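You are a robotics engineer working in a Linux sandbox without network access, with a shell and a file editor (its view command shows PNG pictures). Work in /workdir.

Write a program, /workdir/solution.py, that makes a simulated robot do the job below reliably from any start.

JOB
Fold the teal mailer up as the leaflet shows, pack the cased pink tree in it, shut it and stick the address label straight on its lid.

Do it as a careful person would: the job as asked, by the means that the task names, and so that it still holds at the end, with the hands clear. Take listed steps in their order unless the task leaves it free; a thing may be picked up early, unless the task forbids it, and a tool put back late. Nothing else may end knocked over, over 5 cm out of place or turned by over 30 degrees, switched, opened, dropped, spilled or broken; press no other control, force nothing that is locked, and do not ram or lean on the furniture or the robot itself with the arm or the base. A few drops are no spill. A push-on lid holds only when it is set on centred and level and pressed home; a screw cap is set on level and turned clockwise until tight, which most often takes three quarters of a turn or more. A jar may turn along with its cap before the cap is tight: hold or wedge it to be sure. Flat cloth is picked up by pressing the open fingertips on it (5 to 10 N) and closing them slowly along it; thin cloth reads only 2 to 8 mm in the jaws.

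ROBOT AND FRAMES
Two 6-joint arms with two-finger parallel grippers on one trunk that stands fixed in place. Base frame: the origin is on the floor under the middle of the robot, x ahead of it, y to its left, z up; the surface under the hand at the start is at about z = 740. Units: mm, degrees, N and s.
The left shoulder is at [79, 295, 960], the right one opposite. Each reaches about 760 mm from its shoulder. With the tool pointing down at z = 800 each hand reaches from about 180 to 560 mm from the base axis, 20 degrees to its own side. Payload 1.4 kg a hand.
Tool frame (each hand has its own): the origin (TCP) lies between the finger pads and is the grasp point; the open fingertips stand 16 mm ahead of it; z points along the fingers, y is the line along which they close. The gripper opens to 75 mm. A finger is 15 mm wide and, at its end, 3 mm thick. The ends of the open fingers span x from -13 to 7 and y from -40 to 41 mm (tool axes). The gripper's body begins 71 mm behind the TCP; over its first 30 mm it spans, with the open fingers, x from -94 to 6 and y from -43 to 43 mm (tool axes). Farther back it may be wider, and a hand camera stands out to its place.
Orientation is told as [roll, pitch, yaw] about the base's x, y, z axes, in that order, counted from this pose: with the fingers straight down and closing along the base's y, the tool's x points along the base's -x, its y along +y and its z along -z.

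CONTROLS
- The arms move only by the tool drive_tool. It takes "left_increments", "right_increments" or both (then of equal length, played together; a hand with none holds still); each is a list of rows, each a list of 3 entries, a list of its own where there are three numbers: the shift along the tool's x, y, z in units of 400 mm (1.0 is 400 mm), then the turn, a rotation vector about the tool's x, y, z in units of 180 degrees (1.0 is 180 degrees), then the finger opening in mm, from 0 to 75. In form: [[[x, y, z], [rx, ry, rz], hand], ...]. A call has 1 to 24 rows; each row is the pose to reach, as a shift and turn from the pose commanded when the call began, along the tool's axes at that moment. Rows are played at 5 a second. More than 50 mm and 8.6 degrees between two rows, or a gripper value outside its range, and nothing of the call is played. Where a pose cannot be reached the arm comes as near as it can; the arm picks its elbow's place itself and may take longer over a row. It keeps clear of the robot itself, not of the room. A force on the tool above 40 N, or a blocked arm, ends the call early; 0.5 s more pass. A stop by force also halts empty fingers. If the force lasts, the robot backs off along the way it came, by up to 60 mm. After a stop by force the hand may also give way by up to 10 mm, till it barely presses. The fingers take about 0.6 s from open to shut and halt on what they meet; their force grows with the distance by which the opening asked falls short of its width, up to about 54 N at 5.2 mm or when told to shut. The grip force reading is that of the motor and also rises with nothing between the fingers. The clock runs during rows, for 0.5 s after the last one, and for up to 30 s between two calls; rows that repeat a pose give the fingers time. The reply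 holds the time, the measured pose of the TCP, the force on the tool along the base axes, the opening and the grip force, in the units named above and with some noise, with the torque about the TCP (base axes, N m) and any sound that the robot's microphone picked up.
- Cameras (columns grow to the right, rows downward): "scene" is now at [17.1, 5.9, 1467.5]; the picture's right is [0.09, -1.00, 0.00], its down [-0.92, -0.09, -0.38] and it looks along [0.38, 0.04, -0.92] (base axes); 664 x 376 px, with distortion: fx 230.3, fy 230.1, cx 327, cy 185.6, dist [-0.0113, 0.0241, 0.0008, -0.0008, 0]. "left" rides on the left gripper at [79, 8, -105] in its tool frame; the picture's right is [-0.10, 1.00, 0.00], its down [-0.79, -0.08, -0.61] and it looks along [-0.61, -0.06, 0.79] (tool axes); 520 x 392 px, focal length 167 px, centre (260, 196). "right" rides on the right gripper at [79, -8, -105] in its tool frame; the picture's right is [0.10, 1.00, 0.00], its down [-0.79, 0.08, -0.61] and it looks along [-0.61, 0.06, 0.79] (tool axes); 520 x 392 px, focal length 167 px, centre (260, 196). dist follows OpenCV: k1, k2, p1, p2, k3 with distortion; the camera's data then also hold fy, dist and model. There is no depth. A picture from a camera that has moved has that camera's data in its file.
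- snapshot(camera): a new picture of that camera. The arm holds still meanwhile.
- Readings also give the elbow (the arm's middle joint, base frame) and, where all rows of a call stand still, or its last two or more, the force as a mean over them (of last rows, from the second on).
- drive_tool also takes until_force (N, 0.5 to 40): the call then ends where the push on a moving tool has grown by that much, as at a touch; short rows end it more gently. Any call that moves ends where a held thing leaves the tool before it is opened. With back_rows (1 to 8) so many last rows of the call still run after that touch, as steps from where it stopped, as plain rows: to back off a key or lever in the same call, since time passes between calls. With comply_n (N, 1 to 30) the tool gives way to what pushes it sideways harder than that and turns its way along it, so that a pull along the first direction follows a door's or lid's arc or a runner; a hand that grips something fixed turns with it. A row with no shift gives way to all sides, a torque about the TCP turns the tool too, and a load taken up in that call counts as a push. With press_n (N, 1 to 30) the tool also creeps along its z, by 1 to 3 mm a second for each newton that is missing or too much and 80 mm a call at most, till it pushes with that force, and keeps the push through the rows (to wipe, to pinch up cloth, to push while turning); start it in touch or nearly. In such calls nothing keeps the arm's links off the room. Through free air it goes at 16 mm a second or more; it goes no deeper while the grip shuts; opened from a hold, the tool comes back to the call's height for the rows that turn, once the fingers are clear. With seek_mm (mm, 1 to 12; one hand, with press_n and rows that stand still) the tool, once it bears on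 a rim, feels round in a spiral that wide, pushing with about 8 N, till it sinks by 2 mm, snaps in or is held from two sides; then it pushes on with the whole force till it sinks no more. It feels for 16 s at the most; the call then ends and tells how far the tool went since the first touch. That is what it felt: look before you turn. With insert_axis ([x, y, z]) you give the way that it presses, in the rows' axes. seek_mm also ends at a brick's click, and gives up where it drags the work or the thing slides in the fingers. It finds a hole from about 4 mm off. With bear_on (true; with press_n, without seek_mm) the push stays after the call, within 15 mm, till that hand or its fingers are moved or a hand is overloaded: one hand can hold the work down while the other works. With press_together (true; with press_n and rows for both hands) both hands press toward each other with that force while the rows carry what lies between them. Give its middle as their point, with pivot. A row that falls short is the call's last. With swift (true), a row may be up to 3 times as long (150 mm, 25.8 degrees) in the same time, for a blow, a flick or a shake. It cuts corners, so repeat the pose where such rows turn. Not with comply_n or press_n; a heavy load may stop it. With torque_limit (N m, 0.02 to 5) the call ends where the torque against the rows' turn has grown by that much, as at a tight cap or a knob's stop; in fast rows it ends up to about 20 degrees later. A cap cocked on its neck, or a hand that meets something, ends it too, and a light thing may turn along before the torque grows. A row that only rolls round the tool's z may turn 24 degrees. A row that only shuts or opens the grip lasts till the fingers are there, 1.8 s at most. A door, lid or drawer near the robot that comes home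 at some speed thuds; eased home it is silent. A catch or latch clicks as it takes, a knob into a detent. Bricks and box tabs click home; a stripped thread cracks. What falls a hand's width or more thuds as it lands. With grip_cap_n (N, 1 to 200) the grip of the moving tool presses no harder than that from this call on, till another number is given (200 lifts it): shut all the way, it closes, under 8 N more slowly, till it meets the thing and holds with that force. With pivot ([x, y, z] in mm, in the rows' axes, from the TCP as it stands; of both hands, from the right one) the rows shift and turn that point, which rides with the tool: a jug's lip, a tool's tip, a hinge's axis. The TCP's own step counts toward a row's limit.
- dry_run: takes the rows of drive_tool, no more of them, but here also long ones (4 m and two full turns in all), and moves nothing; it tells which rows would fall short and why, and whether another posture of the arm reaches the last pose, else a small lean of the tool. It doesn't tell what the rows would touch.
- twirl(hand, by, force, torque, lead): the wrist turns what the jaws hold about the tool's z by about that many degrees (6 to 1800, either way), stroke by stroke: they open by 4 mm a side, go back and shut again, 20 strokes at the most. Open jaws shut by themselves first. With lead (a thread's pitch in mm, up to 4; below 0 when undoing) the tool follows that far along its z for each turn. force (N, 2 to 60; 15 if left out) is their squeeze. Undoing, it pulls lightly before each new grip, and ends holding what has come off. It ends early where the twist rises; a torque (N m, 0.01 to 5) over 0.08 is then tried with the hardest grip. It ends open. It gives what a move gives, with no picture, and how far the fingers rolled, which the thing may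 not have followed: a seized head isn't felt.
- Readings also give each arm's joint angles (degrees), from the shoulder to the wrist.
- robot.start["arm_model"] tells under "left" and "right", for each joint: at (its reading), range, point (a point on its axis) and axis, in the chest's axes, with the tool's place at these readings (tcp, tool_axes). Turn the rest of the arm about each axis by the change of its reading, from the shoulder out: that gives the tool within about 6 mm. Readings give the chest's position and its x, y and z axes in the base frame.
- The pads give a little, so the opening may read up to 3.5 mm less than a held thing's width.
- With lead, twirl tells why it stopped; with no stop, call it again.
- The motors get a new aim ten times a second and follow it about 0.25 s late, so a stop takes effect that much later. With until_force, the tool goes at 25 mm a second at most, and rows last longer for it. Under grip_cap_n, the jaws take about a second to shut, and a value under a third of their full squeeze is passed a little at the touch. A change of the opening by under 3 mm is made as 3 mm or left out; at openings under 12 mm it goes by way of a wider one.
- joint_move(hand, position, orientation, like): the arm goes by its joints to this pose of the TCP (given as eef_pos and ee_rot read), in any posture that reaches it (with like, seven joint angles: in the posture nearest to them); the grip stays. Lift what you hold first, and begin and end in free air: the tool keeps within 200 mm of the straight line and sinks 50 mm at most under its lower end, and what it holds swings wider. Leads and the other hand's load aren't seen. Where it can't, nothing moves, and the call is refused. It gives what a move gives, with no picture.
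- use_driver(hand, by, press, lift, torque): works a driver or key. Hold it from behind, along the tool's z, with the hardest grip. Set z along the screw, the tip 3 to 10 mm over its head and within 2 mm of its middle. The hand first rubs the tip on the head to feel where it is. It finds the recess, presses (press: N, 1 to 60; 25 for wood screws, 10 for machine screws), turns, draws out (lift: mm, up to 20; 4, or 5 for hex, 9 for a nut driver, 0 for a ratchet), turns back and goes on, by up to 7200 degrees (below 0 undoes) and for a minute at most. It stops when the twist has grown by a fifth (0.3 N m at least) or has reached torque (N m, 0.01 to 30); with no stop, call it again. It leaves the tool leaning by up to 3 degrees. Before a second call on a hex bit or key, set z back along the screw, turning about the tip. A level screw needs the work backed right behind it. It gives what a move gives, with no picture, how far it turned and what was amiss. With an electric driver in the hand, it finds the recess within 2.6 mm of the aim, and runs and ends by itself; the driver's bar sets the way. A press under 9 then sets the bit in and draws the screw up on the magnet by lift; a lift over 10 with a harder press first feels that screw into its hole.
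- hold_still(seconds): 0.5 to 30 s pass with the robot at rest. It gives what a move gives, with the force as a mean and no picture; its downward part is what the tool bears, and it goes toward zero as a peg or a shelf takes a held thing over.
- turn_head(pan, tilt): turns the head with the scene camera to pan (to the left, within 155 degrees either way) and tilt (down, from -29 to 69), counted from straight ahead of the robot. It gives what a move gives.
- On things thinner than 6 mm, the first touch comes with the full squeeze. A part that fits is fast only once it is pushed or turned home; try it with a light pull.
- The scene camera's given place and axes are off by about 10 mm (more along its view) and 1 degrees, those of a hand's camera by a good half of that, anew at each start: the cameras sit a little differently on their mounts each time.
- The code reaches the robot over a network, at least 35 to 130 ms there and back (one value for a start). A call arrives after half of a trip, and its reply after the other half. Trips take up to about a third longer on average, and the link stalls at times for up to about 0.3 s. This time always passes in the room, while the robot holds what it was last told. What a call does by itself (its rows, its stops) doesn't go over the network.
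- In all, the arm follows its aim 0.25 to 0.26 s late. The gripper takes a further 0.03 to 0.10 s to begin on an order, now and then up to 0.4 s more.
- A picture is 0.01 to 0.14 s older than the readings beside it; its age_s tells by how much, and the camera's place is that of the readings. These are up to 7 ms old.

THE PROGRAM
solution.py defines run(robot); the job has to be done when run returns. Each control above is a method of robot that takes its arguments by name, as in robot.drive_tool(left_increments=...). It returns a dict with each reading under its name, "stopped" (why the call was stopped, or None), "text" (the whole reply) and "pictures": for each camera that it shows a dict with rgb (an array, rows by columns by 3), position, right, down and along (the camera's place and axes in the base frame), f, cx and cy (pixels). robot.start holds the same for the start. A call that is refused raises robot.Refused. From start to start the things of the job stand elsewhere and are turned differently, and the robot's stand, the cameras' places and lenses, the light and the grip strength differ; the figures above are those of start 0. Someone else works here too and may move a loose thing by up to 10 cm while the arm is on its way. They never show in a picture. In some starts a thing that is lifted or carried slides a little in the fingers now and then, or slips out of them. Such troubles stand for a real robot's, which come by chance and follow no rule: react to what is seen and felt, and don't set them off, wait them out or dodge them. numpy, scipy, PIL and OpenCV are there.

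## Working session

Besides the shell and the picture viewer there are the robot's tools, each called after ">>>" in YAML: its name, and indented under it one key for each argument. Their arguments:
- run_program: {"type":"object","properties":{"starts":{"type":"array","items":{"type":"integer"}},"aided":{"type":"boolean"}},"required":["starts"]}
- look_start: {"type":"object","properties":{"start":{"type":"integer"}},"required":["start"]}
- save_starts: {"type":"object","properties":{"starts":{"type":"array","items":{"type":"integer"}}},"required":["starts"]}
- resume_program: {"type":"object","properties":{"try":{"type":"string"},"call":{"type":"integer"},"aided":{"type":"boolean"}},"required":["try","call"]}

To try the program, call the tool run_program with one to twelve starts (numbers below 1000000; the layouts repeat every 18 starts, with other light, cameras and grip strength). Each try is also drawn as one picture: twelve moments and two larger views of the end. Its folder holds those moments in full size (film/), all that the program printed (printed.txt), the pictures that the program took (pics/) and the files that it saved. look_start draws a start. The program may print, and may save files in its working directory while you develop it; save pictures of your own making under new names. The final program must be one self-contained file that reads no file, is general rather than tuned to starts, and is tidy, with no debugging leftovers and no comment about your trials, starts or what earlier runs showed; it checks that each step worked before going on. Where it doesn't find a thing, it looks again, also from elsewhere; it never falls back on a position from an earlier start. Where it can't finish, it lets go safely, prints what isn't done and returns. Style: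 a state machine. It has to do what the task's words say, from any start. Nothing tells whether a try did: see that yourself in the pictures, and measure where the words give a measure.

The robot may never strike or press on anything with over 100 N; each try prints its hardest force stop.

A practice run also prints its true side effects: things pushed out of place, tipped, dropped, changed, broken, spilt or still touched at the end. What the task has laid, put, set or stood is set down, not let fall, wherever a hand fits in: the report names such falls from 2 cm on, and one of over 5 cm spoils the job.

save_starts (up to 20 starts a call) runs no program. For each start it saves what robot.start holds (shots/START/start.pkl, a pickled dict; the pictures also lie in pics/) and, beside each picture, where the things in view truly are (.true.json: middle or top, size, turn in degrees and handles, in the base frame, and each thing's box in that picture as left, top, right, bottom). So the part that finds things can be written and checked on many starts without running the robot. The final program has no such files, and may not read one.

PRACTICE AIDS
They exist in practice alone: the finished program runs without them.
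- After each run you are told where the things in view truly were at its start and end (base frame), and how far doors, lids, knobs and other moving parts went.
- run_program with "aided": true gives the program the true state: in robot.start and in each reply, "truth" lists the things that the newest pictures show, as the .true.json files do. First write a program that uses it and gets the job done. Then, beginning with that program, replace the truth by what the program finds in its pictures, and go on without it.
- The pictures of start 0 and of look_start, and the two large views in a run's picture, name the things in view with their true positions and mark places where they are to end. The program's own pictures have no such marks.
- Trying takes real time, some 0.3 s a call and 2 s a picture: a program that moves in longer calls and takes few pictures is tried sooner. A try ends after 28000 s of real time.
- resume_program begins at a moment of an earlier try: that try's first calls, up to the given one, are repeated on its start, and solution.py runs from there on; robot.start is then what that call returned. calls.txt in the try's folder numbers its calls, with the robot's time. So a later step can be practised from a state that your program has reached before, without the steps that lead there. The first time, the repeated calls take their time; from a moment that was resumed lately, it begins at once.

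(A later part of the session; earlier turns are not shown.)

```bash
cd /workdir/src; cat l_job.py k_label.py
```

```text
from collections import Counter
from functools import partial
from k_label import *

# ---------------------------------------------------------------------------
# The state machine
# ---------------------------------------------------------------------------

SHUT = {'lid': 90.5, 'back': 90.5, 'tuck': 89, 'left wing': 89, 'right wing': 89}


def on_side(side, angles):
    """Crease angles that are written for the left side, by their names on this one."""
    return {PANELS[SAME_SIDE[side][INDEX[name]]].name: angle for name, angle in angles.items()}


class State:
    """A state's work tells whether it has succeeded; then the next state follows. Otherwise the machine stays,
    or goes back to do the states named in `redo` once more, until the state's tries are used up."""

    def __init__(self, name, work, tries=7, redo=(), optional=False):
        self.name, self.work, self.tries, self.redo, self.optional = name, work, tries, redo, optional


class Fold(State):
    """A hand acts along a path until the first crease of those that it leaves bent has come far enough
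    (with `watched`, the sum of so many). Firm creases stay as they are from then on."""

    def __init__(self, name, makers, act, leaves, enough, side=None, holds=(), any_hand=False, watched=1, firm=False,
                 **more):
        super().__init__(name, self.fold, **more)
        self.makers, self.act, self.leaves, self.enough = makers, act, leaves, enough
        self.sides, self.holds, self.any_hand = [side] if side else list(SIDE), holds, any_hand
        self.watched, self.firm = watched, firm

    def outcome(self, side=None):
        return on_side(side or self.sides[0], self.leaves)

    def reached(self, folds):
        return sum(folds[INDEX[name]] for name in list(self.outcome())[:self.watched]) >= self.enough

    def options(self, folds):
        paths = [(side, make(folds[SAME_SIDE[side]])) for side in self.sides for make in self.makers]
        return [Option(hand, side, path, folds, self.holds) for side, path in paths if path
                for hand in (SIDE if self.any_hand else [side])]

    def fold(self, job):
        belief = job.belief
        if self.reached(belief.folds) and self.name not in job.redo:
            return True
        job.redo.discard(self.name)
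        plan = job.arrange(lambda: self.options(belief.folds), job.outlook())
        hoped = self.outcome(plan.side)
        before = {name: belief.fold(name) for name in hoped}
        bends = plan.path.folds.max(0)[SAME_SIDE[plan.side]]
        sprung = {name: max(before[name], rest_angle(bends[INDEX[name]])) for name in hoped}
        if not self.firm:
            crease = PANELS[SAME_SIDE[plan.side][plan.path.crease]].name
            hoped[crease] = min(hoped[crease], sprung[crease])
        job.doubts = [before, {name: (before[name] + hoped[name]) / 2 for name in hoped}, sprung, hoped]
        if plan.holder:
            job.hold(plan.holder)
        with job.trying(plan):
            felt = self.act(job, plan)
        for name, angle in (sprung if felt is False else hoped).items():
            belief.expect_fold(name, angle, 1 if felt else 6)
        belief.expect_box(job.drift(plan.holder) @ belief.box if plan.holder else None, 2, 1.2)
        guesses = [] if felt else job.doubts[:3] + job.doubts[3:] * (felt is False)
        job.look(plan.hand, guesses=guesses)
        if plan.holder:
            with suppress(Trouble):
                job.park(plan.hand)
            job.leave(plan.holder)
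        if self.firm and felt is not False and self.reached(belief.folds):
            guesses = []
            for name, angle in hoped.items():
                belief.lock_fold(name, angle)
        job.review(guesses)
        job.doubts = []
        return self.reached(belief.folds)


class Job(Labeller):
    def __init__(self, robot):
        super().__init__(robot)
        self.index, self.failures, self.doubts, self.redo = 0, Counter(), [], set()

    def run(self):
        while self.index < len(STATES):
            state = STATES[self.index]
            try:
                worked = state.work(self)
            except Trouble as trouble:
                print(f'{state.name}: {trouble}')
                worked = False
                self.recover()
            if not worked:
                self.failures[state.name] += 1
                self.mishaps.append(spot(self.belief.box))
            spent = self.failures[state.name] >= state.tries
            if worked or spent and state.optional:
                self.index, self.shunned, self.mishaps = self.index + 1, [], []
            elif spent:
                print('Not done:', '; '.join(state.name for state in STATES[self.index:]))
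                return
            elif state.redo:
                self.index, self.redo = [state.name for state in STATES].index(state.redo[0]), set(state.redo)
        print('The mailer is folded, packed, shut and labelled.')

    def recover(self):
        """Let go, first with the hand that presses less, and see how things stand."""
        for hand in sorted(SIDE, key=lambda hand: -self.arms[hand].force[2]):
            self.back_off(hand)
            with suppress(Trouble):
                self.park(hand)
        self.belief.expect_box(None, 6, 4)
        with suppress(Trouble):
            self.review(self.doubts)
        self.doubts = []

    def outlook(self):
        """The options of the next few folds, for the creases as they will then stand."""
        folds = self.belief.folds
        for i, state in enumerate(STATES[self.index:self.index + 6]):
            if isinstance(state, Fold) and not state.reached(folds):
                if i:
                    yield state.options(folds)
                folds = creased(folds, **state.outcome())

    def mount_cameras(self):
        """Find where the hands' cameras sit."""
        for hand, s in SIDE.items():
            arm, best = self.arms[hand], 0
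            for y, pitch in ((250, -45), (150, -25), (330, -10)):
                if best < 0.8:
                    self.travel(hand, posed((420, s * y, 1020), pitch=pitch))
                    shots = []
                    for gap in (0, 40, 75):
                        self.grip(hand, gap)
                        shots.append((self.snapshot(hand), arm.opening))
                    mount, share = fit_mount(arm.given_mount, shots)
                    if share > best:
                        arm.mount, best = mount, share
            self.park(hand)
            if best < 0.5:
                return False
        return True

    def survey(self):
        """Find the mailer, and look at it from many sides, which shows how the arms truly stand."""
        view, camera = self.overview()
        self.room = Room(view, camera)
        self.belief.expect_box(find_mailer(view, camera, self.belief.folds, self.both_arms()), 8, 4)
        if not self.look(views={'scene': view}).good:
            return False
        middle = apply(self.belief.box, (30, 0, 0))
        for hand, s in SIDE.items():
            for x, y, z, yaw, pitch, roll in ((20, 60, 150, -20, -10, 0), (-20, 60, 110, -80, -15, 20),
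                                              (0, 30, 100, -80, -15, -25), (20, 40, 90, 30, -10, -20),
                                              (30, 0, 80, -20, -30, 25), (-40, 90, 90, -120, 0, 0)):
                poses = posed(middle + (x, s * y, z) + grid((0, 50, 100), (0, s * 70), (0, 40)), s * yaw, pitch, s * roll)
                q = self.belief.joints(hand, poses)
                fine = (joint_margin(q) > 5) & (self.clearance(hand, q, 75).min(-1) > 15)
                if fine.any():
                    self.travel(hand, poses[fine.argmax()], 75)
                    self.look(hand)
            self.park(hand)
        self.review()
        self.room = Room(*self.overview())
        for name in FINDERS:
            if getattr(self.room, name) is None:
                self.seek(name)
        return self.room.tree is not None and self.room.feeder is not None

    def clear_table(self):
        """Set the case aside, if that makes room for the work."""
        if self.room.tree is None and not self.seek('tree'):
            return False
        places = self.lay_bys()
        self.set_aside(places[self.remoteness(places) > self.remoteness(self.room.tree) + 50])
        return True

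    def seat_side(self, side):
        """A side that has closed without a click is pressed home."""
        if not self.clicked:
            plan = self.arrange(lambda: [Option(hand, side, side_press(self.folds(side)), self.belief.folds)
                                         for hand in SIDE])
            with self.trying(plan):
                self.press_home(plan)
            self.belief.expect_box(None, 2, 1)
            self.review()
        seated, self.clicked = self.clicked, False
        if seated:
            for name, angle in on_side(side, CLOSED_SIDE).items():
                self.belief.lock_fold(name, angle)
        return seated

    def packed(self):
        view, camera = self.overview()
        near = spot(self.belief.box @ PACKED) + grid(*2 * [np.arange(-24, 25, 8)], (-10, 0, 10, 170, 180, 190))
        return TREE_IN_MAILER.find(Tints(view), camera, near) is not None

    def pack(self):
        """A case that will not go in from where it lies is first brought to a handier place."""
        if not self.packed():
            if not self.seek('tree'):
                return False
            if len(self.mishaps) % 2:
                places = self.lay_bys()
                self.set_aside(places[np.argsort(norm(places[:, :2, 3] - HANDY))])
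            path = partial(case_path, target=PACKED)
            self.arrange(lambda: self.deliveries('tree', path, 2, self.belief.folds), self.outlook())
            self.move_case(self.belief.box @ PACKED)
            self.belief.expect_box(None, 2, 1)
            self.review()
        self.room.tree = None
        return self.packed()

    def line_up(self):
        """Once it is shut the mailer cannot be steered, so it has to lie well for the label too."""
        def jobs():
            shut = creased(self.belief.folds, **SHUT)
            return STATES[self.index + 1].options(self.belief.folds), self.deliveries('feeder', label_path, 3, shut)

        def fine():
            return all(self.cast(options, self.belief.box, -0.5) for options in jobs())

        if not fine():
            first, second = jobs()
            self.bring(self.best_spot(first, [second]))
        return fine()

    def label_on_lid(self):
        view, camera = self.overview()
        near = spot(self.belief.box @ STUCK) + grid(*2 * [np.arange(-32, 33, 8)], np.arange(-20, 21, 10))
        return LABEL_ON_LID.find(Tints(view), camera, near) is not None

    def label(self):
        if not self.label_on_lid():
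            seen = self.see_label()
            if seen is None:
                self.seek('feeder')
                return False
            self.room.feeder = seen
            plan = self.errand('feeder', label_path)
            if plan is None:
                raise Trouble('no hand can bring the label')
            with self.trying(plan):
                self.take_label(plan)
                self.lay_label(plan)
        return self.label_on_lid()

    def smooth(self):
        folds = self.belief.folds
        plan = self.cast([Option(hand, 'left', dab_path(folds), folds) for hand in SIDE], self.belief.box, -2)
        if plan is None:
            return False
        with self.trying(plan):
            self.dab(plan)
        self.review()
        return self.label_on_lid()


def back_rolls(last):
    """A maker for rolls of the back wall up to an angle, while that is a gain."""
    return lambda folds: back_roll(folds, last) if rest_angle(last) > folds[INDEX['back']] + 12 else None


ANY_HOLD = [partial(fingertip_hold, gap=gap) for gap in (64, 44, 0)] + [front_hold]
CLOSED_SIDE = {'left inner': 100, 'left top': 80, 'left outer': 89.6, 'left front ear': 89.5, 'left back ear': 89.5,
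               'front': 89, 'back': 85.5}
STATES = [
    State('find where the cameras sit', Job.mount_cameras, tries=2),
    State('survey the table', Job.survey),
    State('make room', Job.clear_table, tries=3, optional=True),
    *[Fold(f'lift the {side} edge', [side_pinch], Job.pinch, {'left inner': 24}, 14, side) for side in SIDE],
    Fold('crease the front wall', [front_pinch], Job.pinch, {'front': 40}, 31, holds=ANY_HOLD),
    Fold('raise the front wall', [front_roll], Job.roll, {'front': 79}, 66),
    Fold('crease the back wall', [back_pinch], Job.pinch, {'back': 12}, 8, holds=ANY_HOLD),
    Fold('raise the back wall', [back_rolls(last) for last in (138, 126, 114)], partial(Job.roll, stiffness=3.4),
         {'back': 74, 'lid': 3, 'left wing': 5}, 52, holds=ANY_HOLD),
    *[Fold(f'fold in the {side} {wall} ear', [partial(ear_poke, wall=wall)], partial(Job.poke, stiffness=1.7),
           {f'left {wall} ear': 79}, 66, side, ANY_HOLD) for side in SIDE for wall in ('back', 'front')],
    *[state for side in SIDE for state in (
        Fold(f'crease the top of the {side} side', [top_roll], Job.roll_top,
             {'left top': 52, 'left inner': 20, 'left outer': 24}, 54, side, [front_hold], watched=2),
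        Fold(f'close the {side} side', [side_close], Job.close_side, CLOSED_SIDE, 92, side, [side_hold], firm=True),
        State(f'press the {side} side home', partial(Job.seat_side, side=side), redo=[f'close the {side} side']))],
    State('pack the tree', Job.pack, tries=10),
    Fold('bend the tuck flap', [tuck_poke], partial(Job.poke, stiffness=3.5), {'tuck': 70}, 52, holds=[wing_hold],
         firm=True),
    *[Fold(f'bend the {side} wing', [wing_poke], partial(Job.poke, stiffness=3), {'left wing': 87}, 76, side,
           [tuck_hold], firm=True) for side in SIDE],
    State('line the mailer up', Job.line_up, tries=3, optional=True),
    Fold('shut the lid', [lid_close], Job.close_lid, SHUT, 82, firm=True,
         redo=['bend the left wing', 'bend the right wing']),
    State('lay the label on the lid', Job.label),
    State('press the label down', Job.smooth)]


def run(robot):
    Job(robot).run()
from i_case import *

# ---------------------------------------------------------------------------
# The address label
# ---------------------------------------------------------------------------

STUCK = shift(2, -15, WALL)   # the label on the lid, where the leaflet draws it
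NIP = -27.0                   # the fingertips hold the label up to here, from its middle
FREE = LABEL[0] / 2 - NIP
DROOP = 5


def label_path(folds, feeder):
    """The fingers nip the end that overhangs the feeder, one above and one below. On the lid the free end
    touches first; the hand swings down round it, and then draws its lower finger out."""
    flip, pitch, slant, slope = choices((1, -1), (-30, -15, -7, 0, 7, 15, 30), (25, 33, 41, 50, 58, 65),
                                        (28, 36, 45))

    def nip(x, z, tilt, above=0):
        return posed(vec(x, 0, z), 90 * flip, pitch, -flip * (90 - tilt)) @ shift(0, flip * above, 0)

    def swing(angle, height=0):
        return STUCK @ nip(NIP + FREE * (1 - cosd(angle)), FREE * sind(angle) + height, slope)

    origin, steep = feeder @ shift(0, 0, LABEL_HEIGHT), slope + DROOP
    return Path([(origin @ nip(NIP - back, z, slant), gap, folds)
                 for back, z, gap in ((48 - 0.4 * slant, 6, 26), (0, 0, 26), (20, 75, 0))]
                + [(pose, 0, folds) for pose in (swing(steep, 45), swing(steep, 5), swing(steep),
                                                 swing(steep * 2 / 3), swing(steep / 3), swing(4))]
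                + [(STUCK @ nip(NIP - back, z, slope, 6), 12, folds) for back, z in ((0, 5), (28, 4), (45, 25))],
                ('lid', 'front', 'tuck'), bias=slant / 15 + slope / 15 + abs(pitch) / 30)


def dab_path(folds):
    """Two fingertips press the label down, bit by bit from its far end."""
    yaw, pitch = choices((0, 180), np.arange(-45, 46, 9))
    return Path([(STUCK @ posed((x, 0, z), yaw, pitch), 28, folds) for x in np.linspace(35, -35, 6) for z in (12, 0)],
                ['lid'], bias=abs(pitch) / 15, press=7)


class Labeller(CaseHandler):
    def see_label(self):
        """Look at the feeder from above; gives the pose of the label on it, or None."""
        hand = HAND[np.sign(self.room.feeder[1, 3])]
        views = self.room.feeder @ posed((-10, 0, 135), *choices(range(-90, 91, 15), (-20, 0, 20)))
        self.travel(hand, views[joint_margin(self.belief.joints(hand, views)).argmax()], 75)
        view = self.snapshot(hand)
        near = spot(self.room.feeder) + grid(*2 * [np.arange(-40, 41, 8)], np.arange(-20, 21, 10))
        tints, camera = Tints(view), self.camera(hand, view)
        found = FEEDER.find(tints, camera, near)
        return None if found is None else LABEL_ON_FEEDER.find(tints, camera, spot(found)[None], (4, 4, 4))

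    def take_label(self, plan):
        hand = plan.hand
        self.travel(hand, plan.poses[0], plan.path.gaps[0])
        self.settle(hand)
        self.follow(plan, 1, 2, pace=6, rest=1)
        self.grip(hand, 0, rest=4, grip_cap_n=20)
        self.follow(plan, 2, 3, sliding=True, pace=5)

    def lay_label(self, plan):
        hand, other = plan.hand, OTHER[plan.hand]
        self.travel(hand, plan.poses[3])
        self.look(hand)
        self.settle(hand, plan.poses[4])
        self.follow(plan, 5, 9, pace=4, rest=1)
        path = hold_path(self.belief.folds, apply(STUCK, grid((10, 22), [0], [0])), ['lid'], press=6)
        pin = Plan(self, other, 'left', path, self.belief.box, joined(plan.balls()[8:]))
        if pin.slack > -2:
            self.hold(pin)
        self.follow(plan, 9, 10, sliding=True, rest=2, grip_cap_n=200)
        for i in (10, 11):
            self.follow(plan, i, i + 1, sliding=True, pace=4, rest=1)
        if pin.slack > -2:
            self.leave(pin)

    def dab(self, plan):
        self.approach(plan)
        for up, down in zip(plan.poses[::2], plan.poses[1::2]):
            self.go(plan.hand, [up, down, down], force=np.outer((0, 0, 1), pressing(plan.path.press)), pace=8, rest=2)
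            self.go(plan.hand, [down, up], pace=8)
        self.withdraw(plan.hand)
```

```bash
cd /workdir/src; cat h_hands.py
```

```text
from g_paths import *

# ---------------------------------------------------------------------------
# Single actions of the hands
# ---------------------------------------------------------------------------

NOBODY = (np.array([[0, 0, 1e4]]), np.zeros(1))
LEVEL = np.array([1, 1, 0])
FOLLOWED = 0.8   # share of a dragging fingertip's way that the card follows


def bending(angles):
    """The share of a full bend's moment that a crease takes on its way from the first of these angles."""
    return (np.maximum(angles - angles[0], 0) / (140 - angles[0])) ** 0.7


class Hands(Body):
    def folds(self, side):
        """The crease angles, with that side named left."""
        return self.belief.folds[SAME_SIDE[side]]

    def park(self, hand):
        """Take a hand out of the way. There, in free air, it shows whether its command is still known."""
        pose = posed((320, 420 * SIDE[hand], 1000), -25 * SIDE[hand], -20)
        for _ in range(2):
            if norm((self.aim(hand) - pose)[:3, 3]) > 10:
                self.travel(hand, pose)
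            if abs(self.arms[hand].goal - self.arms[hand].q).max() > 1.5:
                self.arms[hand].adopt()

    def park_both(self):
        """One arm may be in the other's way."""
        with suppress(Trouble):
            self.park('left')
        self.park('right')
        self.park('left')

    @contextmanager
    def trying(self, plan):
        """A way of turning the hand that runs into trouble is shunned afterwards."""
        try:
            yield
        except Trouble:
            self.shunned.append(plan.local[1])
            raise

    def approach(self, plan, within=1.0):
        """Go to the first pose of a plan, and look from there to place the hand exactly."""
        self.travel(plan.hand, plan.poses[0], plan.path.gaps[0])
        if not self.look(plan.hand).good and not self.look('scene').good:
            raise Trouble('the mailer is not as it should be')
        self.arms[plan.hand].contact = plan.contact
        plan.refresh()
        self.settle(plan.hand, plan.poses[0], within)

    def follow(self, plan, first, last, gap=None, **options):
        gap = plan.path.gaps[first:last] if gap is None else gap
        return self.go(plan.hand, plan.poses[first:last], gap, **options)

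    def bear(self, hand, newtons):
        self.go(hand, self.aim(hand), force=pressing(newtons), rest=1)

    def withdraw(self, hand, distance=30):
        self.go(hand, self.aim(hand) @ shift(0, 0, -distance))

    def hold(self, plan):
        """Hold the mailer, by a grip on its card or with the fingertips."""
        if np.ptp(plan.path.gaps):
            self.take_card(plan)
            self.follow(plan, 2, 3, gap=0, pace=8, turn=3)
            self.expect_wall(plan, -1, 2)
        else:
            self.approach(plan, 4)
            self.follow(plan, 1, 2, pace=8)
        self.bear(plan.hand, plan.path.press)
        plan.place = self.tool(plan.hand)

    def leave(self, plan):
        """End a hold."""
        if np.ptp(plan.path.gaps):
            self.release(plan)
            self.expect_wall(plan, 0, 5)
        else:
            self.let_go(plan.hand)

    def expect_wall(self, plan, stage, sigma):
        """A wall that a hold brings upright stands as at a stage of it."""
        wall = plan.path.crease
        if not self.belief.locked[wall]:
            self.belief.expect_fold(PANELS[wall].name, plan.path.folds[stage, wall], sigma)

    def back_off(self, hand):
        """Whatever a hand was doing at the card, take its push off, open it and draw it back."""
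        arm = self.arms[hand]
        if self.clearance(hand, arm.q, arm.opening)[:2].min() < 15:
            with suppress(Trouble):
                self.go(hand, self.tool(hand), sliding=True)
                self.grip(hand, arm.opening + 24 * (arm.opening > 1), rest=2, grip_cap_n=200)
                self.go(hand, self.aim(hand) @ shift(0, 0, -45), sliding=True, pace=10)

    def lag(self, hand, direction):
        """How far the tool trails its aim along a direction, and the push that would make up for it."""
        arm = self.arms[hand]
        lag = (apply(self.aim(hand), arm.contact) - apply(self.tool(hand), arm.contact)) @ direction
        lever = levers(hand, arm.q, apply(arm.measured, arm.contact)) @ direction
        return lag, lag / (1e3 * lever ** 2 @ (1 / STIFFNESS + np.radians(FLEX)))

    def braced(self, hand, poses, gap, force, holder, **options):
        """Move a tool. The hand on a holder's plan, if there is one, pushes back; where the mailer gives way
        all the same, the tool goes after it."""
        if not holder:
            return self.go(hand, poses, gap, force, sliding=True, **options)
        stroke, other = Stroke(self.drift(holder) @ poses, gap, force), holder.hand
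        brace = Stroke(len(stroke.poses) * [self.aim(other)],
                       force=pressing(holder.path.press) - holder.path.lever * LEVEL * force)
        self.move({other: brace, hand: stroke}, sliding=True, **options)

    def drift(self, holder):
        """How the mailer has given way under the hand that holds it."""
        return shift(holder.path.lever * LEVEL * (apply(self.tool(holder.hand), PAD) - apply(holder.place, PAD)))

    def strive(self, hand, poses, gaps, pushes, limit=8.0, ways=None, holder=None, bias=0):
        """Follow poses against about these forces along the way; push more or less as the tool trails or leads.
        Returns how far it trails at the end."""
        arm, extra = self.arms[hand], 0.0
        if ways is None:
            ways = unit(np.diff(apply(np.concatenate([[self.aim(hand)], poses]), arm.contact), axis=0))
        steps = list(zip(poses, np.broadcast_to(gaps, len(poses)), np.broadcast_to(pushes, len(poses)), ways))
        for i, (pose, gap, push, way) in enumerate(steps):
            for _ in range(4):
                force = np.clip(push + extra, -1, limit)
                self.braced(hand, pose, gap, force * way + bias, holder, pace=10, turn=4, rest=1)
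                lag, missing = self.lag(hand, way)
                extra = np.clip(extra + 0.8 * missing, -1 - push, limit - push)
                if lag < (4.5 if i < len(steps) - 1 else 1.2) or force == limit:
                    break
        return lag

    def drag(self, plans, boxes):
        """Slide the mailer through these poses under a fingertip of each hand. The tips slip a little,
        so each part of the way begins with a look."""
        for plan in plans:
            self.hold(plan)
        for i, box in enumerate([*boxes, boxes[-1], boxes[-1]]):
            start, strokes = self.belief.box, {}
            miss = spot(inv(start) @ box)
            tips = np.array([apply(self.tool(plan.hand), TIP) for plan in plans])
            for plan, way in zip(plans, (carry(box @ inv(start), tips) - tips) / FOLLOWED):
                pose = shift(way) @ nudge(vec(0, 0, 0, 0, 0, miss[2]), apply(self.aim(plan.hand), TIP))
                force = plan.path.press * (0.5 * way / max(norm(way), 8) - (0, 0, 1))
                strokes[plan.hand] = Stroke([self.aim(plan.hand), pose @ self.aim(plan.hand)], force=force)
            if (i >= len(boxes) and norm(miss * (1, 1, 2.5)) < 7
                    or not all(self.can_take(hand, s.poses[1], s.forces[1]) for hand, s in strokes.items())):
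                break
            try:
                self.move(strokes, pace=10, turn=3, rest=1)
            finally:
                moved = tips + FOLLOWED * (np.array([apply(self.tool(plan.hand), TIP) for plan in plans]) - tips)
                turn = wrap(atand(*(moved[1] - moved[0])[1::-1]) - atand(*(tips[1] - tips[0])[1::-1]))
                self.belief.expect_box(shift(moved.mean(0)) @ spin(0, 0, turn) @ shift(-tips.mean(0)) @ start, 4, 2.5)
            if not self.look('scene').good and not self.look(*SIDE).good:
                break
        for plan in plans:
            self.let_go(plan.hand)
        self.belief.expect_box(None, 2, 1)

    def let_go(self, hand, height=15):
        """Take the push off a fingertip where it is, and lift it."""
        here = self.tool(hand)
        self.go(hand, [here, shift(0, 0, height) @ here], rest=1)

    def take_card(self, plan):
        """Shut the fingers on the card at a plan's second pose."""
        self.approach(plan, 2)
        self.follow(plan, 1, 2, pace=10, rest=1)
        self.follow(plan, 1, 2, gap=12, sliding=True, grip_cap_n=45)
        self.follow(plan, 1, 2, gap=0, sliding=True, rest=4)
        if not 1 < self.arms[plan.hand].opening < 9:
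            raise Trouble('the fingers have missed the card')

    def release(self, plan):
        """Let go of the card, and draw the hand off it the way it came."""
        hand = plan.hand
        self.go(hand, self.tool(hand))
        self.grip(hand, plan.path.gaps[0], rest=2, grip_cap_n=200)
        self.go(hand, self.aim(hand) @ inv(plan.local[1]) @ plan.local[0])

    def steer(self, plan, boxes):
        """Slide the mailer through these poses by its front wall."""
        self.take_card(plan)
        hold = inv(self.belief.box) @ plan.poses[2]
        self.go(plan.hand, boxes @ hold, pace=15, turn=4, rest=1)
        self.settle(plan.hand)
        self.belief.expect_box(boxes[-1], 4, 3)
        self.release(plan)

    def pinch(self, plan):
        """Crease a flat panel, so that its edge stands off the table. The jaws close with a small, steady force."""
        hand, arm, path = plan.hand, self.arms[plan.hand], plan.path
        shove = (self.belief.box @ MIRROR[plan.side])[:3, :3] @ path.shove
        across = np.sign(shove @ plan.poses[3, :3, 1]) * plan.poses[:, :3, 1]
        forces = pressing(path.press) + norm(shove) * across
        self.approach(plan, 9)
        self.settle(hand, plan.poses[1])
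        self.follow(plan, 2, 3)
        self.bear(hand, path.press)
        self.grip(hand, path.gaps[-1], rest=4, grip_cap_n=7)
        self.braced(hand, plan.poses[3], None, forces[3], plan.holder)
        self.grip(hand, path.gaps[-1], rest=3, grip_cap_n=7 + 0.6 * norm(shove))
        for i in range(4, len(forces)):
            self.braced(hand, plan.poses[i], path.gaps[-1], forces[i], plan.holder, turn=2.5)
            if i < 7 and arm.opening < path.gaps[-1] + 1.5 and norm(shove) > 4:
                break
        else:
            self.wait(3)
        self.braced(hand, self.tool(hand), None, (0, 0, 0), plan.holder)
        self.grip(hand, 75, rest=1, grip_cap_n=200)
        self.go(hand, [shift(0, 0, 10) @ self.tool(hand), plan.poses[0]])

    def roll(self, plan, stiffness=0):
        """Take a panel between the fingers, bend it over, bring it back to its rest and let go.
        The stiffness is the force that a full bend takes at the plan's point of contact."""
        hand, angles = plan.hand, plan.path.folds[:, plan.path.crease]
        top = angles.argmax() + 1
        self.take_card(plan)
        if stiffness:
            self.strive(hand, plan.poses[2:top], 0, stiffness * bending(angles[2:top]))
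        else:
            self.follow(plan, 2, top, gap=0, force=pressing(plan.path.press), pace=15, turn=4)
        self.wait(10)
        self.follow(plan, top, -1, gap=0, pace=15, turn=4)
        self.grip(hand, plan.path.gaps[-1], grip_cap_n=200)
        self.follow(plan, -1, None)

    def poke(self, plan, stiffness):
        """Push a panel round with a fingertip, and ease it back."""
        holder, angles = plan.holder, plan.path.folds[:, plan.path.crease]
        ways = self.tangents(plan, PANELS[plan.path.crease].name)
        self.approach(plan, 2)
        self.strive(plan.hand, plan.poses[1:], 0, stiffness * bending(angles[1:]), 2 * stiffness, ways[1:], holder)
        self.wait(3)
        self.braced(plan.hand, plan.poses[angles > rest_angle(angles[-1]) - 15][::-1], 0, (0, 0, 0), holder, pace=10)
        self.withdraw(plan.hand, 35)

    def tangents(self, plan, crease):
        """For each stage, the way in which the end of a wall moves as it rises."""
        i = INDEX[crease]
        normals = np.array([folded(folds)[i, :3, 2] for folds in plan.path.folds])
        return normals @ (self.belief.box @ MIRROR[plan.side])[:3, :3].T

    def roll_top(self, plan):
        hand, ways = plan.hand, self.tangents(plan, 'left outer')
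        self.approach(plan, 9)
        self.settle(hand, plan.poses[1])
        self.look(hand)
        self.follow(plan, 2, 5, pace=8, rest=1)
        self.follow(plan, 5, 6, gap=0, rest=3, grip_cap_n=200)
        if not 1 < self.arms[hand].opening < 9:
            raise Trouble('the fingers have missed the side')
        self.follow(plan, 6, 10, gap=0, force=pressing(plan.path.press), pace=10, turn=4)
        self.wait(10)
        self.follow(plan, 10, 12, gap=0, pace=10, turn=4)
        self.strive(hand, plan.poses[12:15], 0, 1.5, 4, ways[12:15])
        self.follow(plan, 15, 16, gap=0, pace=10, turn=4)
        self.grip(hand, plan.path.gaps[-1])
        self.follow(plan, -1, None)

    def close_side(self, plan):
        """Tells if the tabs have clicked home."""
        hand, gaps, ways = plan.hand, plan.path.gaps, self.tangents(plan, 'left outer')
        inward, down, extra = ways[8], pressing(1), 0.0

        def reach(stage, gap, force, rest=2):
            self.braced(hand, plan.poses[stage], gap, force, plan.holder, pace=8, turn=4, rest=rest)

        self.approach(plan, 3)
        self.follow(plan, 1, 2, pace=10, rest=1, grip_cap_n=25)
        self.settle(hand, within=2)
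        for i in (2, 3):
            self.follow(plan, i, i + 1, pace=8, rest=2)
        self.strive(hand, plan.poses[4:9], 75, (0, 1.2, 1.8, 1.8, 1.8), 4, ways[4:9], plan.holder)
        for i, push in zip(range(8, 15), (0, 0, 0, 1, 2, 2.5, 2.5)):
            for attempt in range(4):
                gap = gaps[i - 1] if attempt == 0 and i > 11 else gaps[i]
                reach(i, gap, (0.8 if push else 1.2) * inward + (push + extra) * down)
                lag, missing = self.lag(hand, down)
                extra = np.clip(extra + 0.8 * missing, -push, 8)
                if lag < 3 + 2 * (i < 11) and gap == gaps[i]:
                    break
            if lag > 14:
                raise Trouble('the side is jammed')
        for squeeze in (14, 10, 18):
            reach(15, 22, 2 * down)
            self.grip(hand, 0, rest=6, grip_cap_n=20)
            reach(16, 0, 0 * down, 4)
            if not self.clicked and self.arms[hand].opening < 13:
                self.grip(hand, 0, rest=4, grip_cap_n=squeeze)
                reach(17, 0, 16 * down)
                reach(18, 0, 19 * down, 3)
            if self.clicked:
                break
            self.go(hand, self.tool(hand), 22, sliding=True)
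        self.go(hand, self.tool(hand), sliding=True)
        gap = 24 if self.clicked else 66
        self.grip(hand, 24, rest=2, grip_cap_n=200)
        self.braced(hand, [plan.poses[17], plan.poses[19], shift(0, 0, gap) @ plan.poses[19]], (24, gap, gap),
                    (0, 0, 0), plan.holder, pace=10)
        return self.clicked

    def press_home(self, plan):
        """Press ever harder on a side whose tabs stand in their slots, until they click."""
        self.approach(plan)
        self.follow(plan, 1, 2, pace=8, rest=1)
        for share in (0.3, 0.6, 0.8, 1):
            if not self.clicked:
                self.bear(plan.hand, share * plan.path.press)
        self.let_go(plan.hand)

    def close_lid(self, plan):
        hand, gaps, ways = plan.hand, plan.path.gaps, self.tangents(plan, 'lid')
        inward = np.cross(ways, self.belief.box[:3, 1])
        self.approach(plan, 9)
        self.settle(hand, plan.poses[1])
        self.strive(hand, plan.poses[2:5], gaps[2:5], (2, 3.5, 4.5), 9, inward[2:5])
        for i, push in zip(range(5, 10), (3.5, 2.8, 2, 1.2, 0.8)):
            self.strive(hand, plan.poses[i:i + 1], gaps[i], 1.3, 5, ways[i:i + 1], bias=push * inward[i])
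        for i in (10, 11):
            self.follow(plan, i, i + 1, force=2.5 * ways[i], sliding=True, pace=5, turn=4, rest=1)
        for share in (0.4, 1):
            self.follow(plan, 12, 13, force=pressing(share * plan.path.press), pace=5, rest=2)
        self.wait(10)
        self.follow(plan, 12, 13, rest=1)
        self.follow(plan, 13, None, pace=5)
```

```bash
cd /workdir/src; cat e_body.py
```

```text
from contextlib import suppress
from copy import deepcopy
from functools import partial
from operator import attrgetter
from scipy.sparse import csgraph, csr_array
from scipy.spatial.distance import cdist
from dd_room import *

# ---------------------------------------------------------------------------
# Moving the arms to true poses, and looking
# ---------------------------------------------------------------------------

RAISED = np.array([-20, -5, 90, 75, 90, 0.0])   # joint angles of an arm that is high over the table


class Trouble(Exception):
    """A step has not gone as it should."""


class Slip(Trouble):
    """What a hand held has left it."""


class Stroke:
    """Poses for a tool to pass, with its opening and the force that its point `at` exerts at each."""

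    def __init__(self, poses, gap=None, force=(0, 0, 0), at=None):
        self.poses, self.at = np.reshape(poses, (-1, 4, 4)), at
        self.gaps = None if gap is None else np.broadcast_to(gap, len(self.poses))
        self.forces = np.broadcast_to(force, (len(self.poses), 3))

    def end(self):
        return Stroke(self.poses[-1], None if self.gaps is None else self.gaps[-1], self.forces[-1], self.at)


class Arm:
    def __init__(self, hand, start):
        self.hand, self.gap, self.held, self.contact = hand, 75.0, np.zeros((0, 4)), TIP
        self.read(start)
        self.adopt()
        self.given_mount = inv(self.measured) @ View(start['pictures'][hand]).given
        self.mount = self.given_mount

    def read(self, reply):
        R = Rotation.from_euler('xyz', reply[f'{self.hand}_ee_rot'], degrees=True)
        self.measured = shift(reply[f'{self.hand}_eef_pos']) @ spin(R.as_rotvec(degrees=True)) @ DOWN
        self.q = inverse(self.hand, self.measured)
        self.opening = reply[f'{self.hand}_finger_gap']

    def adopt(self):
        """Take the measured pose as the commanded one."""
        self.command, self.goal, self.force, self.lead = self.measured, self.q, np.zeros(3), np.zeros(6)

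    @property
    def load(self):
        """Torques of the motors beyond the arm's weight."""
        return STIFFNESS * np.radians(inverse(self.hand, self.command) - self.q)

    def lead_rows(self, goals):
        """How far each joint's command has to be ahead of it, against friction."""
        leads = []
        for step in np.diff(np.vstack([self.goal, goals]), axis=0):
            moving = abs(step) > 0.02
            self.lead = np.where(moving, np.clip(self.lead + 2 * step, -FRICTION, FRICTION), self.lead)
            leads.append(self.lead)
        return np.array(leads)


def loaded(hand, q, contact, force):
    """The joint commands with which a point of the tool exerts a force while the arm stands at q."""
    torques = (levers(hand, q, apply(forward(hand, q), contact)) @ force[..., None])[..., 0]
    return q + torques * (FLEX + np.degrees(1 / STIFFNESS))


def joined(ball_sets):
    return tuple(np.concatenate(part) for part in zip(*ball_sets))


def ball_distance(points, centres, radii):
    flat = points.reshape(-1, 3)
    parts = np.array_split(flat, 1 + len(flat) * len(radii) // 10 ** 6)
    return np.concatenate([(cdist(part, centres) - radii).min(1) for part in parts]).reshape(points.shape[:-1])


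def row_count(A, B, pace, turn):
    return int(np.ceil(max(norm(B[:3, 3] - A[:3, 3]) / pace, norm(rotvec(inv(A) @ B)) / turn, 1e-6)))


class Body:
    """The robot together with what is believed about it and the mailer."""

    def __init__(self, robot):
        self.robot, self.belief, self.room = robot, Belief(), None
        self.arms = {hand: Arm(hand, robot.start) for hand in SIDE}
        self.random, self.clicked = np.random.default_rng(0), False
        self.shunned, self.mishaps = [], []   # poses of a hand and spots of the mailer with which the present job failed

    def call(self, control, **arguments):
        try:
            reply = getattr(self.robot, control)(**arguments)
        except self.robot.Refused as refusal:
            raise Trouble(f'{control} was refused: {refusal}')
        if 'time_s' in reply:
            for arm in self.arms.values():
                arm.read(reply)
        self.clicked |= any(line.startswith('heard') and 'click' in line for line in reply['text'].splitlines())
        return reply

    def tool(self, hand):
        arm = self.arms[hand]
        return self.belief.tool(hand, arm.q, arm.load)

    def aim(self, hand):
        return self.belief.tool(hand, self.arms[hand].goal)

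    def balls_at(self, hand, q, gap, load=0):
        """Balls that cover an arm and what it holds."""
        (centres, radii), held = self.belief.balls(hand, q, gap, load), self.arms[hand].held
        return np.concatenate([centres, carry(self.belief.tool(hand, q, load), held[:, :3])], -2), np.r_[radii, held[:, 3]]

    def balls(self, hand):
        arm = self.arms[hand]
        return self.balls_at(hand, arm.q, max(arm.opening, 0), arm.load)

    def wait(self, seconds):
        for part in np.diff(np.linspace(0, seconds, int(np.ceil(seconds / 30)) + 1)):
            self.call('hold_still', seconds=float(part))

    def play(self, tracks, rest=0, **options):
        """Play rows of (joint goals, openings, forces) for one hand or both; returns the replies' text."""
        commands, gaps = {}, {}
        for hand, (goals, openings, forces) in tracks.items():
            arm = self.arms[hand]
            q = loaded(hand, goals, arm.contact, forces) + arm.lead_rows(goals)
            commands[hand] = np.concatenate([[arm.command], forward(hand, np.clip(q, Q_MIN + 1, Q_MAX - 1))])
            gaps[hand] = np.clip(openings, 0, 75)
            arm.goal, arm.gap, arm.force = goals[-1], gaps[hand][-1], forces[-1]
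        rows = []
        for i in range(len(goals)):
            count = max(row_count(C[i], C[i + 1], 48, 8.4) for C in commands.values())
            rows += [{hand: (blend(C[i], C[i + 1], (k + 1) / count), gaps[hand][i]) for hand, C in commands.items()}
                     for k in range(count)]
        rows += rest * rows[-1:]
        text = ''
        for first in range(0, len(rows), 24):
            chunk = rows[first:first + 24]
            for hand in tracks:
                steps = inv(self.arms[hand].command) @ np.array([row[hand][0] for row in chunk])
                options[f'{hand}_increments'] = [
                    [(step[:3, 3] / 400).tolist(), (rotvec(step) / 180).tolist(), float(row[hand][1])]
                    for step, row in zip(steps, chunk)]
            reply = self.call('drive_tool', **options)
            text += reply['text']
            if reply['stopped'] or 'out of reach' in reply['text']:
                for hand in tracks:
                    self.arms[hand].adopt()
                reason = reply['stopped'] or 'out of reach'
                raise (Slip if 'left the tool' in reason else Trouble)(f'a move ended early: {reason}')
            for hand in tracks:
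                self.arms[hand].command = chunk[-1][hand][0]
        return text

    def move(self, strokes, sliding=False, **options):
        """Move the tools along straight lines through the poses of their strokes. Where card is meant to be
        sliding in the fingers, a stop for that is passed over."""
        for _ in range(4 * sliding):
            with suppress(Slip):
                return self.trace(strokes, **options)
            strokes = {hand: stroke.end() for hand, stroke in strokes.items()}
        return self.trace(strokes, **options)

    def trace(self, strokes, pace=20, turn=5, rest=0, **options):
        keys = {}
        for hand, stroke in strokes.items():
            arm = self.arms[hand]
            arm.contact = arm.contact if stroke.at is None else stroke.at
            gaps = np.full(len(stroke.poses), arm.gap) if stroke.gaps is None else stroke.gaps
            keys[hand] = (np.concatenate([[self.aim(hand)], stroke.poses]), np.r_[arm.gap, gaps],
                          np.vstack([arm.force, stroke.forces]))
        parts = {hand: [] for hand in keys}
        for i in range(len(stroke.poses)):
            count = max(max(row_count(poses[i], poses[i + 1], pace, turn), int(norm(forces[i + 1] - forces[i]) / 5))
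                        for poses, _, forces in keys.values())
            t = np.arange(1, count + 1) / count
            for hand, (poses, gaps, forces) in keys.items():
                goals = self.belief.joints(hand, blend(poses[i], poses[i + 1], t))
                if joint_margin(goals).min() < -6:
                    raise Trouble(f'the {hand} hand cannot follow its path')
                parts[hand].append((goals, gaps[i] + t * (gaps[i + 1] - gaps[i]),
                                    forces[i] + t[:, None] * (forces[i + 1] - forces[i])))
        return self.play({hand: [np.concatenate(p) for p in zip(*parts[hand])] for hand in parts}, rest, **options)

    def go(self, hand, poses, gap=None, force=(0, 0, 0), at=None, **options):
        return self.move({hand: Stroke(poses, gap, force, at)}, **options)

    def can_take(self, hand, pose, force):
        """Tells if the command for a pose and a force stays within the joints' range and off the trunk."""
        command = loaded(hand, self.belief.joints(hand, pose), TIP, force)
        return joint_margin(command) > 1.5 and (off_trunk(arm_balls(hand, command, 0)[0]) - RADII).min() > BERTH - 4

    def grip(self, hand, gap, rest=3, **options):
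        arm = self.arms[hand]
        return self.play({hand: (arm.goal[None], np.array([gap]), arm.force[None])}, rest, **options)

    def settle(self, hand, pose=None, within=0.8):
        """In free air, trim the command until the fingertips are where they should be."""
        arm = self.arms[hand]
        if pose is not None:
            self.go(hand, pose, rest=1)
        for _ in range(4):
            if norm(apply(arm.measured, TIP) - apply(forward(hand, arm.goal), TIP)) < within:
                return
            miss = arm.goal - arm.q
            arm.lead = np.clip(arm.lead + miss + 0.5 * FRICTION * np.sign(miss) * (abs(miss) > 0.08), -1.2, 1.2)
            self.grip(hand, arm.gap, rest=1)

    def distances(self, centres, others):
        """Distances of points from the things on the table, the table, the trunk and the other arm's balls."""
        table = centres[..., 2] - TABLE
        things = self.room.obstacles(centres) if self.room else table
        return things, table, off_trunk(centres) - BERTH / 2, ball_distance(centres, *others) - 10

    def clearance(self, hand, q, gap):
        """Distances of an arm at the readings q from the mailer, and those other distances."""
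        centres, radii = self.balls_at(hand, q, gap)
        card = card_distance(self.belief.box @ folded(self.belief.folds), centres).min(0)
        return (np.stack([card, *self.distances(centres, self.balls(OTHER[hand]))], -2) - radii).min(-1)

    def free_way(self, hand, start, end, gap):
        """Joint angles that lead through free air from one posture to another, by a road map whose roads are
        checked as they are needed. Near its ends the way may be about as tight as they are."""
        ends = np.array([start, end])
        tight, tools = np.minimum(self.clearance(hand, ends, gap), 25), self.belief.tool(hand, ends)
        marks = np.array([TIP, WRIST_CENTRE])

        def lack(q):
            if not len(q):
                return np.zeros(0)
            away = norm(carry(self.belief.tool(hand, q), marks)[:, None] - carry(tools, marks)).mean(-1)
            needed = np.minimum((tight + away[..., None] / 8).min(1) - 3, 22)
            return np.maximum((needed - self.clearance(hand, q, gap)).max(1), -joint_margin(q))

        def road(a, b):
            return np.linspace(a, b, int(abs(b - a).max() / 1.5) + 2)[1:]

        if lack(road(start, end)).max() <= 0:
            return road(start, end)
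        height, lean = grid((15, 40, 90, 150), (0, 0.5, 1)).T[..., None]
        above = shift(0, 0, (1 - lean) * height) @ tools @ shift(0, 0, -lean * height)
        share = np.array([0.15, 0.3, 0.6, 1])[:, None, None]
        nodes = np.vstack([ends, *self.belief.joints(hand, above), *(ends + share * (RAISED - ends)),
                           *(ends + share * (RAISED - ends) * (0, 1, 1, 1, 0, 0))])
        for allowed in (0, 0, 0, 3, 6, 12):
            nodes = nodes[(lack(nodes) <= allowed) | (np.arange(len(nodes)) < 2)]
            nodes = nodes[np.r_[:min(len(nodes), 40), max(len(nodes) - 40, 40):len(nodes)]]
            lengths, checked = cdist(*2 * [nodes * (1, 1, 1, 0.6, 0.6, 0.4)]) ** 1.2 + 8, set()
            first, second = np.triu_indices(len(nodes), 1)
            for t in (0.5, 0.25, 0.75):
                free = lack(nodes[first] + t * (nodes[second] - nodes[first])) <= allowed
                lengths[first[~free], second[~free]] = lengths[second[~free], first[~free]] = 0
                first, second = first[free], second[free]
            for _ in range(100):
                before, chain = csgraph.dijkstra(lengths, indices=1, return_predecessors=True)[1], [0]
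                while chain[-1] not in (1, -9999):
                    chain.append(before[chain[-1]])
                if chain[-1] != 1:
                    break
                for a, b in zip(chain, chain[1:]):
                    if (a, b) not in checked and lack(road(nodes[a], nodes[b])).max() > allowed:
                        lengths[a, b] = lengths[b, a] = 0
                        break
                    checked.add((a, b))
                else:
                    return np.vstack([road(nodes[a], nodes[b]) for a, b in zip(chain, chain[1:])])
            seeds = ends[self.random.integers(2, size=80)]
            seeds += self.random.random((80, 1)) ** 2 * (nodes[self.random.integers(len(nodes), size=80)] - seeds)
            steps = self.random.normal((0, -0.4, -0.4, 0, 0, 0), 1, seeds.shape) * self.random.uniform(2, 15, (80, 1))
            nodes = np.vstack([nodes, seeds + steps])
        raise Trouble(f'no free way for the {hand} hand')

    def travel(self, hand, pose, gap=None):
        """Take a hand through free air to a pose, slowly where it passes near things."""
        arm = self.arms[hand]
        gap = arm.gap if gap is None else gap
        start, end = arm.goal, self.belief.joints(hand, pose)
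        if joint_margin(end) < 0:
            raise Trouble(f'the {hand} hand cannot reach its place')
        if gap < arm.gap - 3:
            self.grip(hand, gap, rest=2)
        q = self.free_way(hand, start, end, arm.opening if len(arm.held) else arm.gap)
        tools = forward(hand, np.vstack([start, q]))
        haste = np.clip(self.clearance(hand, q, arm.gap)[:, :2].min(1) / 45, 0.3, 1)
        effort = np.cumsum(np.maximum(norm(np.diff(tools[:, :3, 3], axis=0)) / 36,
                                      norm(rotvec(inv(tools[:-1]) @ tools[1:])) / 8) / haste)
        marks = np.linspace(0, effort[-1], int(effort[-1]) + 2)[1:]
        q = vec(*[np.interp(marks, np.r_[0, effort], column) for column in np.vstack([start, q]).T])
        self.play({hand: (q, np.full(len(q), arm.gap), np.zeros((len(q), 3)))}, rest=1)
        if gap != arm.gap:
            self.grip(hand, gap, rest=2)

    def snapshot(self, camera):
        return View(self.call('snapshot', camera=camera)['pictures'][camera])

    def camera(self, name, view, x=None):
        """The true pose of the camera that took a picture just now."""
        if name == 'scene':
            return self.belief.scene(view.given, x)
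        arm = self.arms[name]
        return self.belief.tool(name, inverse(name, view.given @ inv(arm.given_mount)), arm.load, x) @ arm.mount

    def both_arms(self):
        return joined(map(self.balls, SIDE))

    def sight(self, name, view):
        riding = np.concatenate([np.full(len(self.balls(hand)[1]), hand == name) for hand in SIDE])
        return view, partial(self.camera, name, view), np.repeat((0.3, 0.03) if name == 'scene' else (0.7, 0.15), 3), riding

    def look(self, *cameras, guesses=(), views=None):
        """Learn from the pictures of these cameras if the mailer fits them. Each guess (crease angles by name)
        is tried too. A poor fit is tried again with more doubt. A panel that is not seen is sought, if a guess
        names it or all cameras are looking."""
        views = views or {name: self.snapshot(name) for name in cameras}
        sights, balls, belief = [self.sight(*item) for item in views.items()], self.both_arms(), self.belief
        belief.doubt()

        def attempt(guess, doubt=0, first=None, handicap=8):
            trial = deepcopy(belief)
            trial.doubt(doubt)
            trial.x = trial.x if first is None else first.copy()
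            for crease, angle in guess.items():
                trial.expect_fold(crease, angle, 7)
            for _ in range(3):
                fit = trial.fit(sights, balls)
                moved, trial.x = abs(fit.x - trial.x).max(), fit.x
                if moved < 3:
                    break
            fit.merit -= handicap
            return fit

        by_merit = attrgetter('merit')
        best = max([attempt({}, handicap=0), *map(attempt, guesses)], key=by_merit)
        for doubt in (6, 15, 40):
            if best.share < 0.72:
                best = max(best, attempt({}, doubt, handicap=20), key=by_merit)
        named = np.array([len(views) > 2 or any(panel.name in guess for guess in guesses) for panel in PANELS])
        sought = belief.locked | (abs(belief.folds) < 2) | ~named
        while best.share > 0.35 and sought.sum() < len(PANELS) and (suspects := best.suspects(~sought)):
            sought[suspects[0]] = True
            angle = best.scan(suspects[0])
            if abs(angle - best.folds[suspects[0]]) > 5:
                best = max(best, attempt({PANELS[suspects[0]].name: angle}, 2, best.x, 14), key=by_merit)
        if best.good:
            belief.x, belief.P = best.x, best.P
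        return best
```

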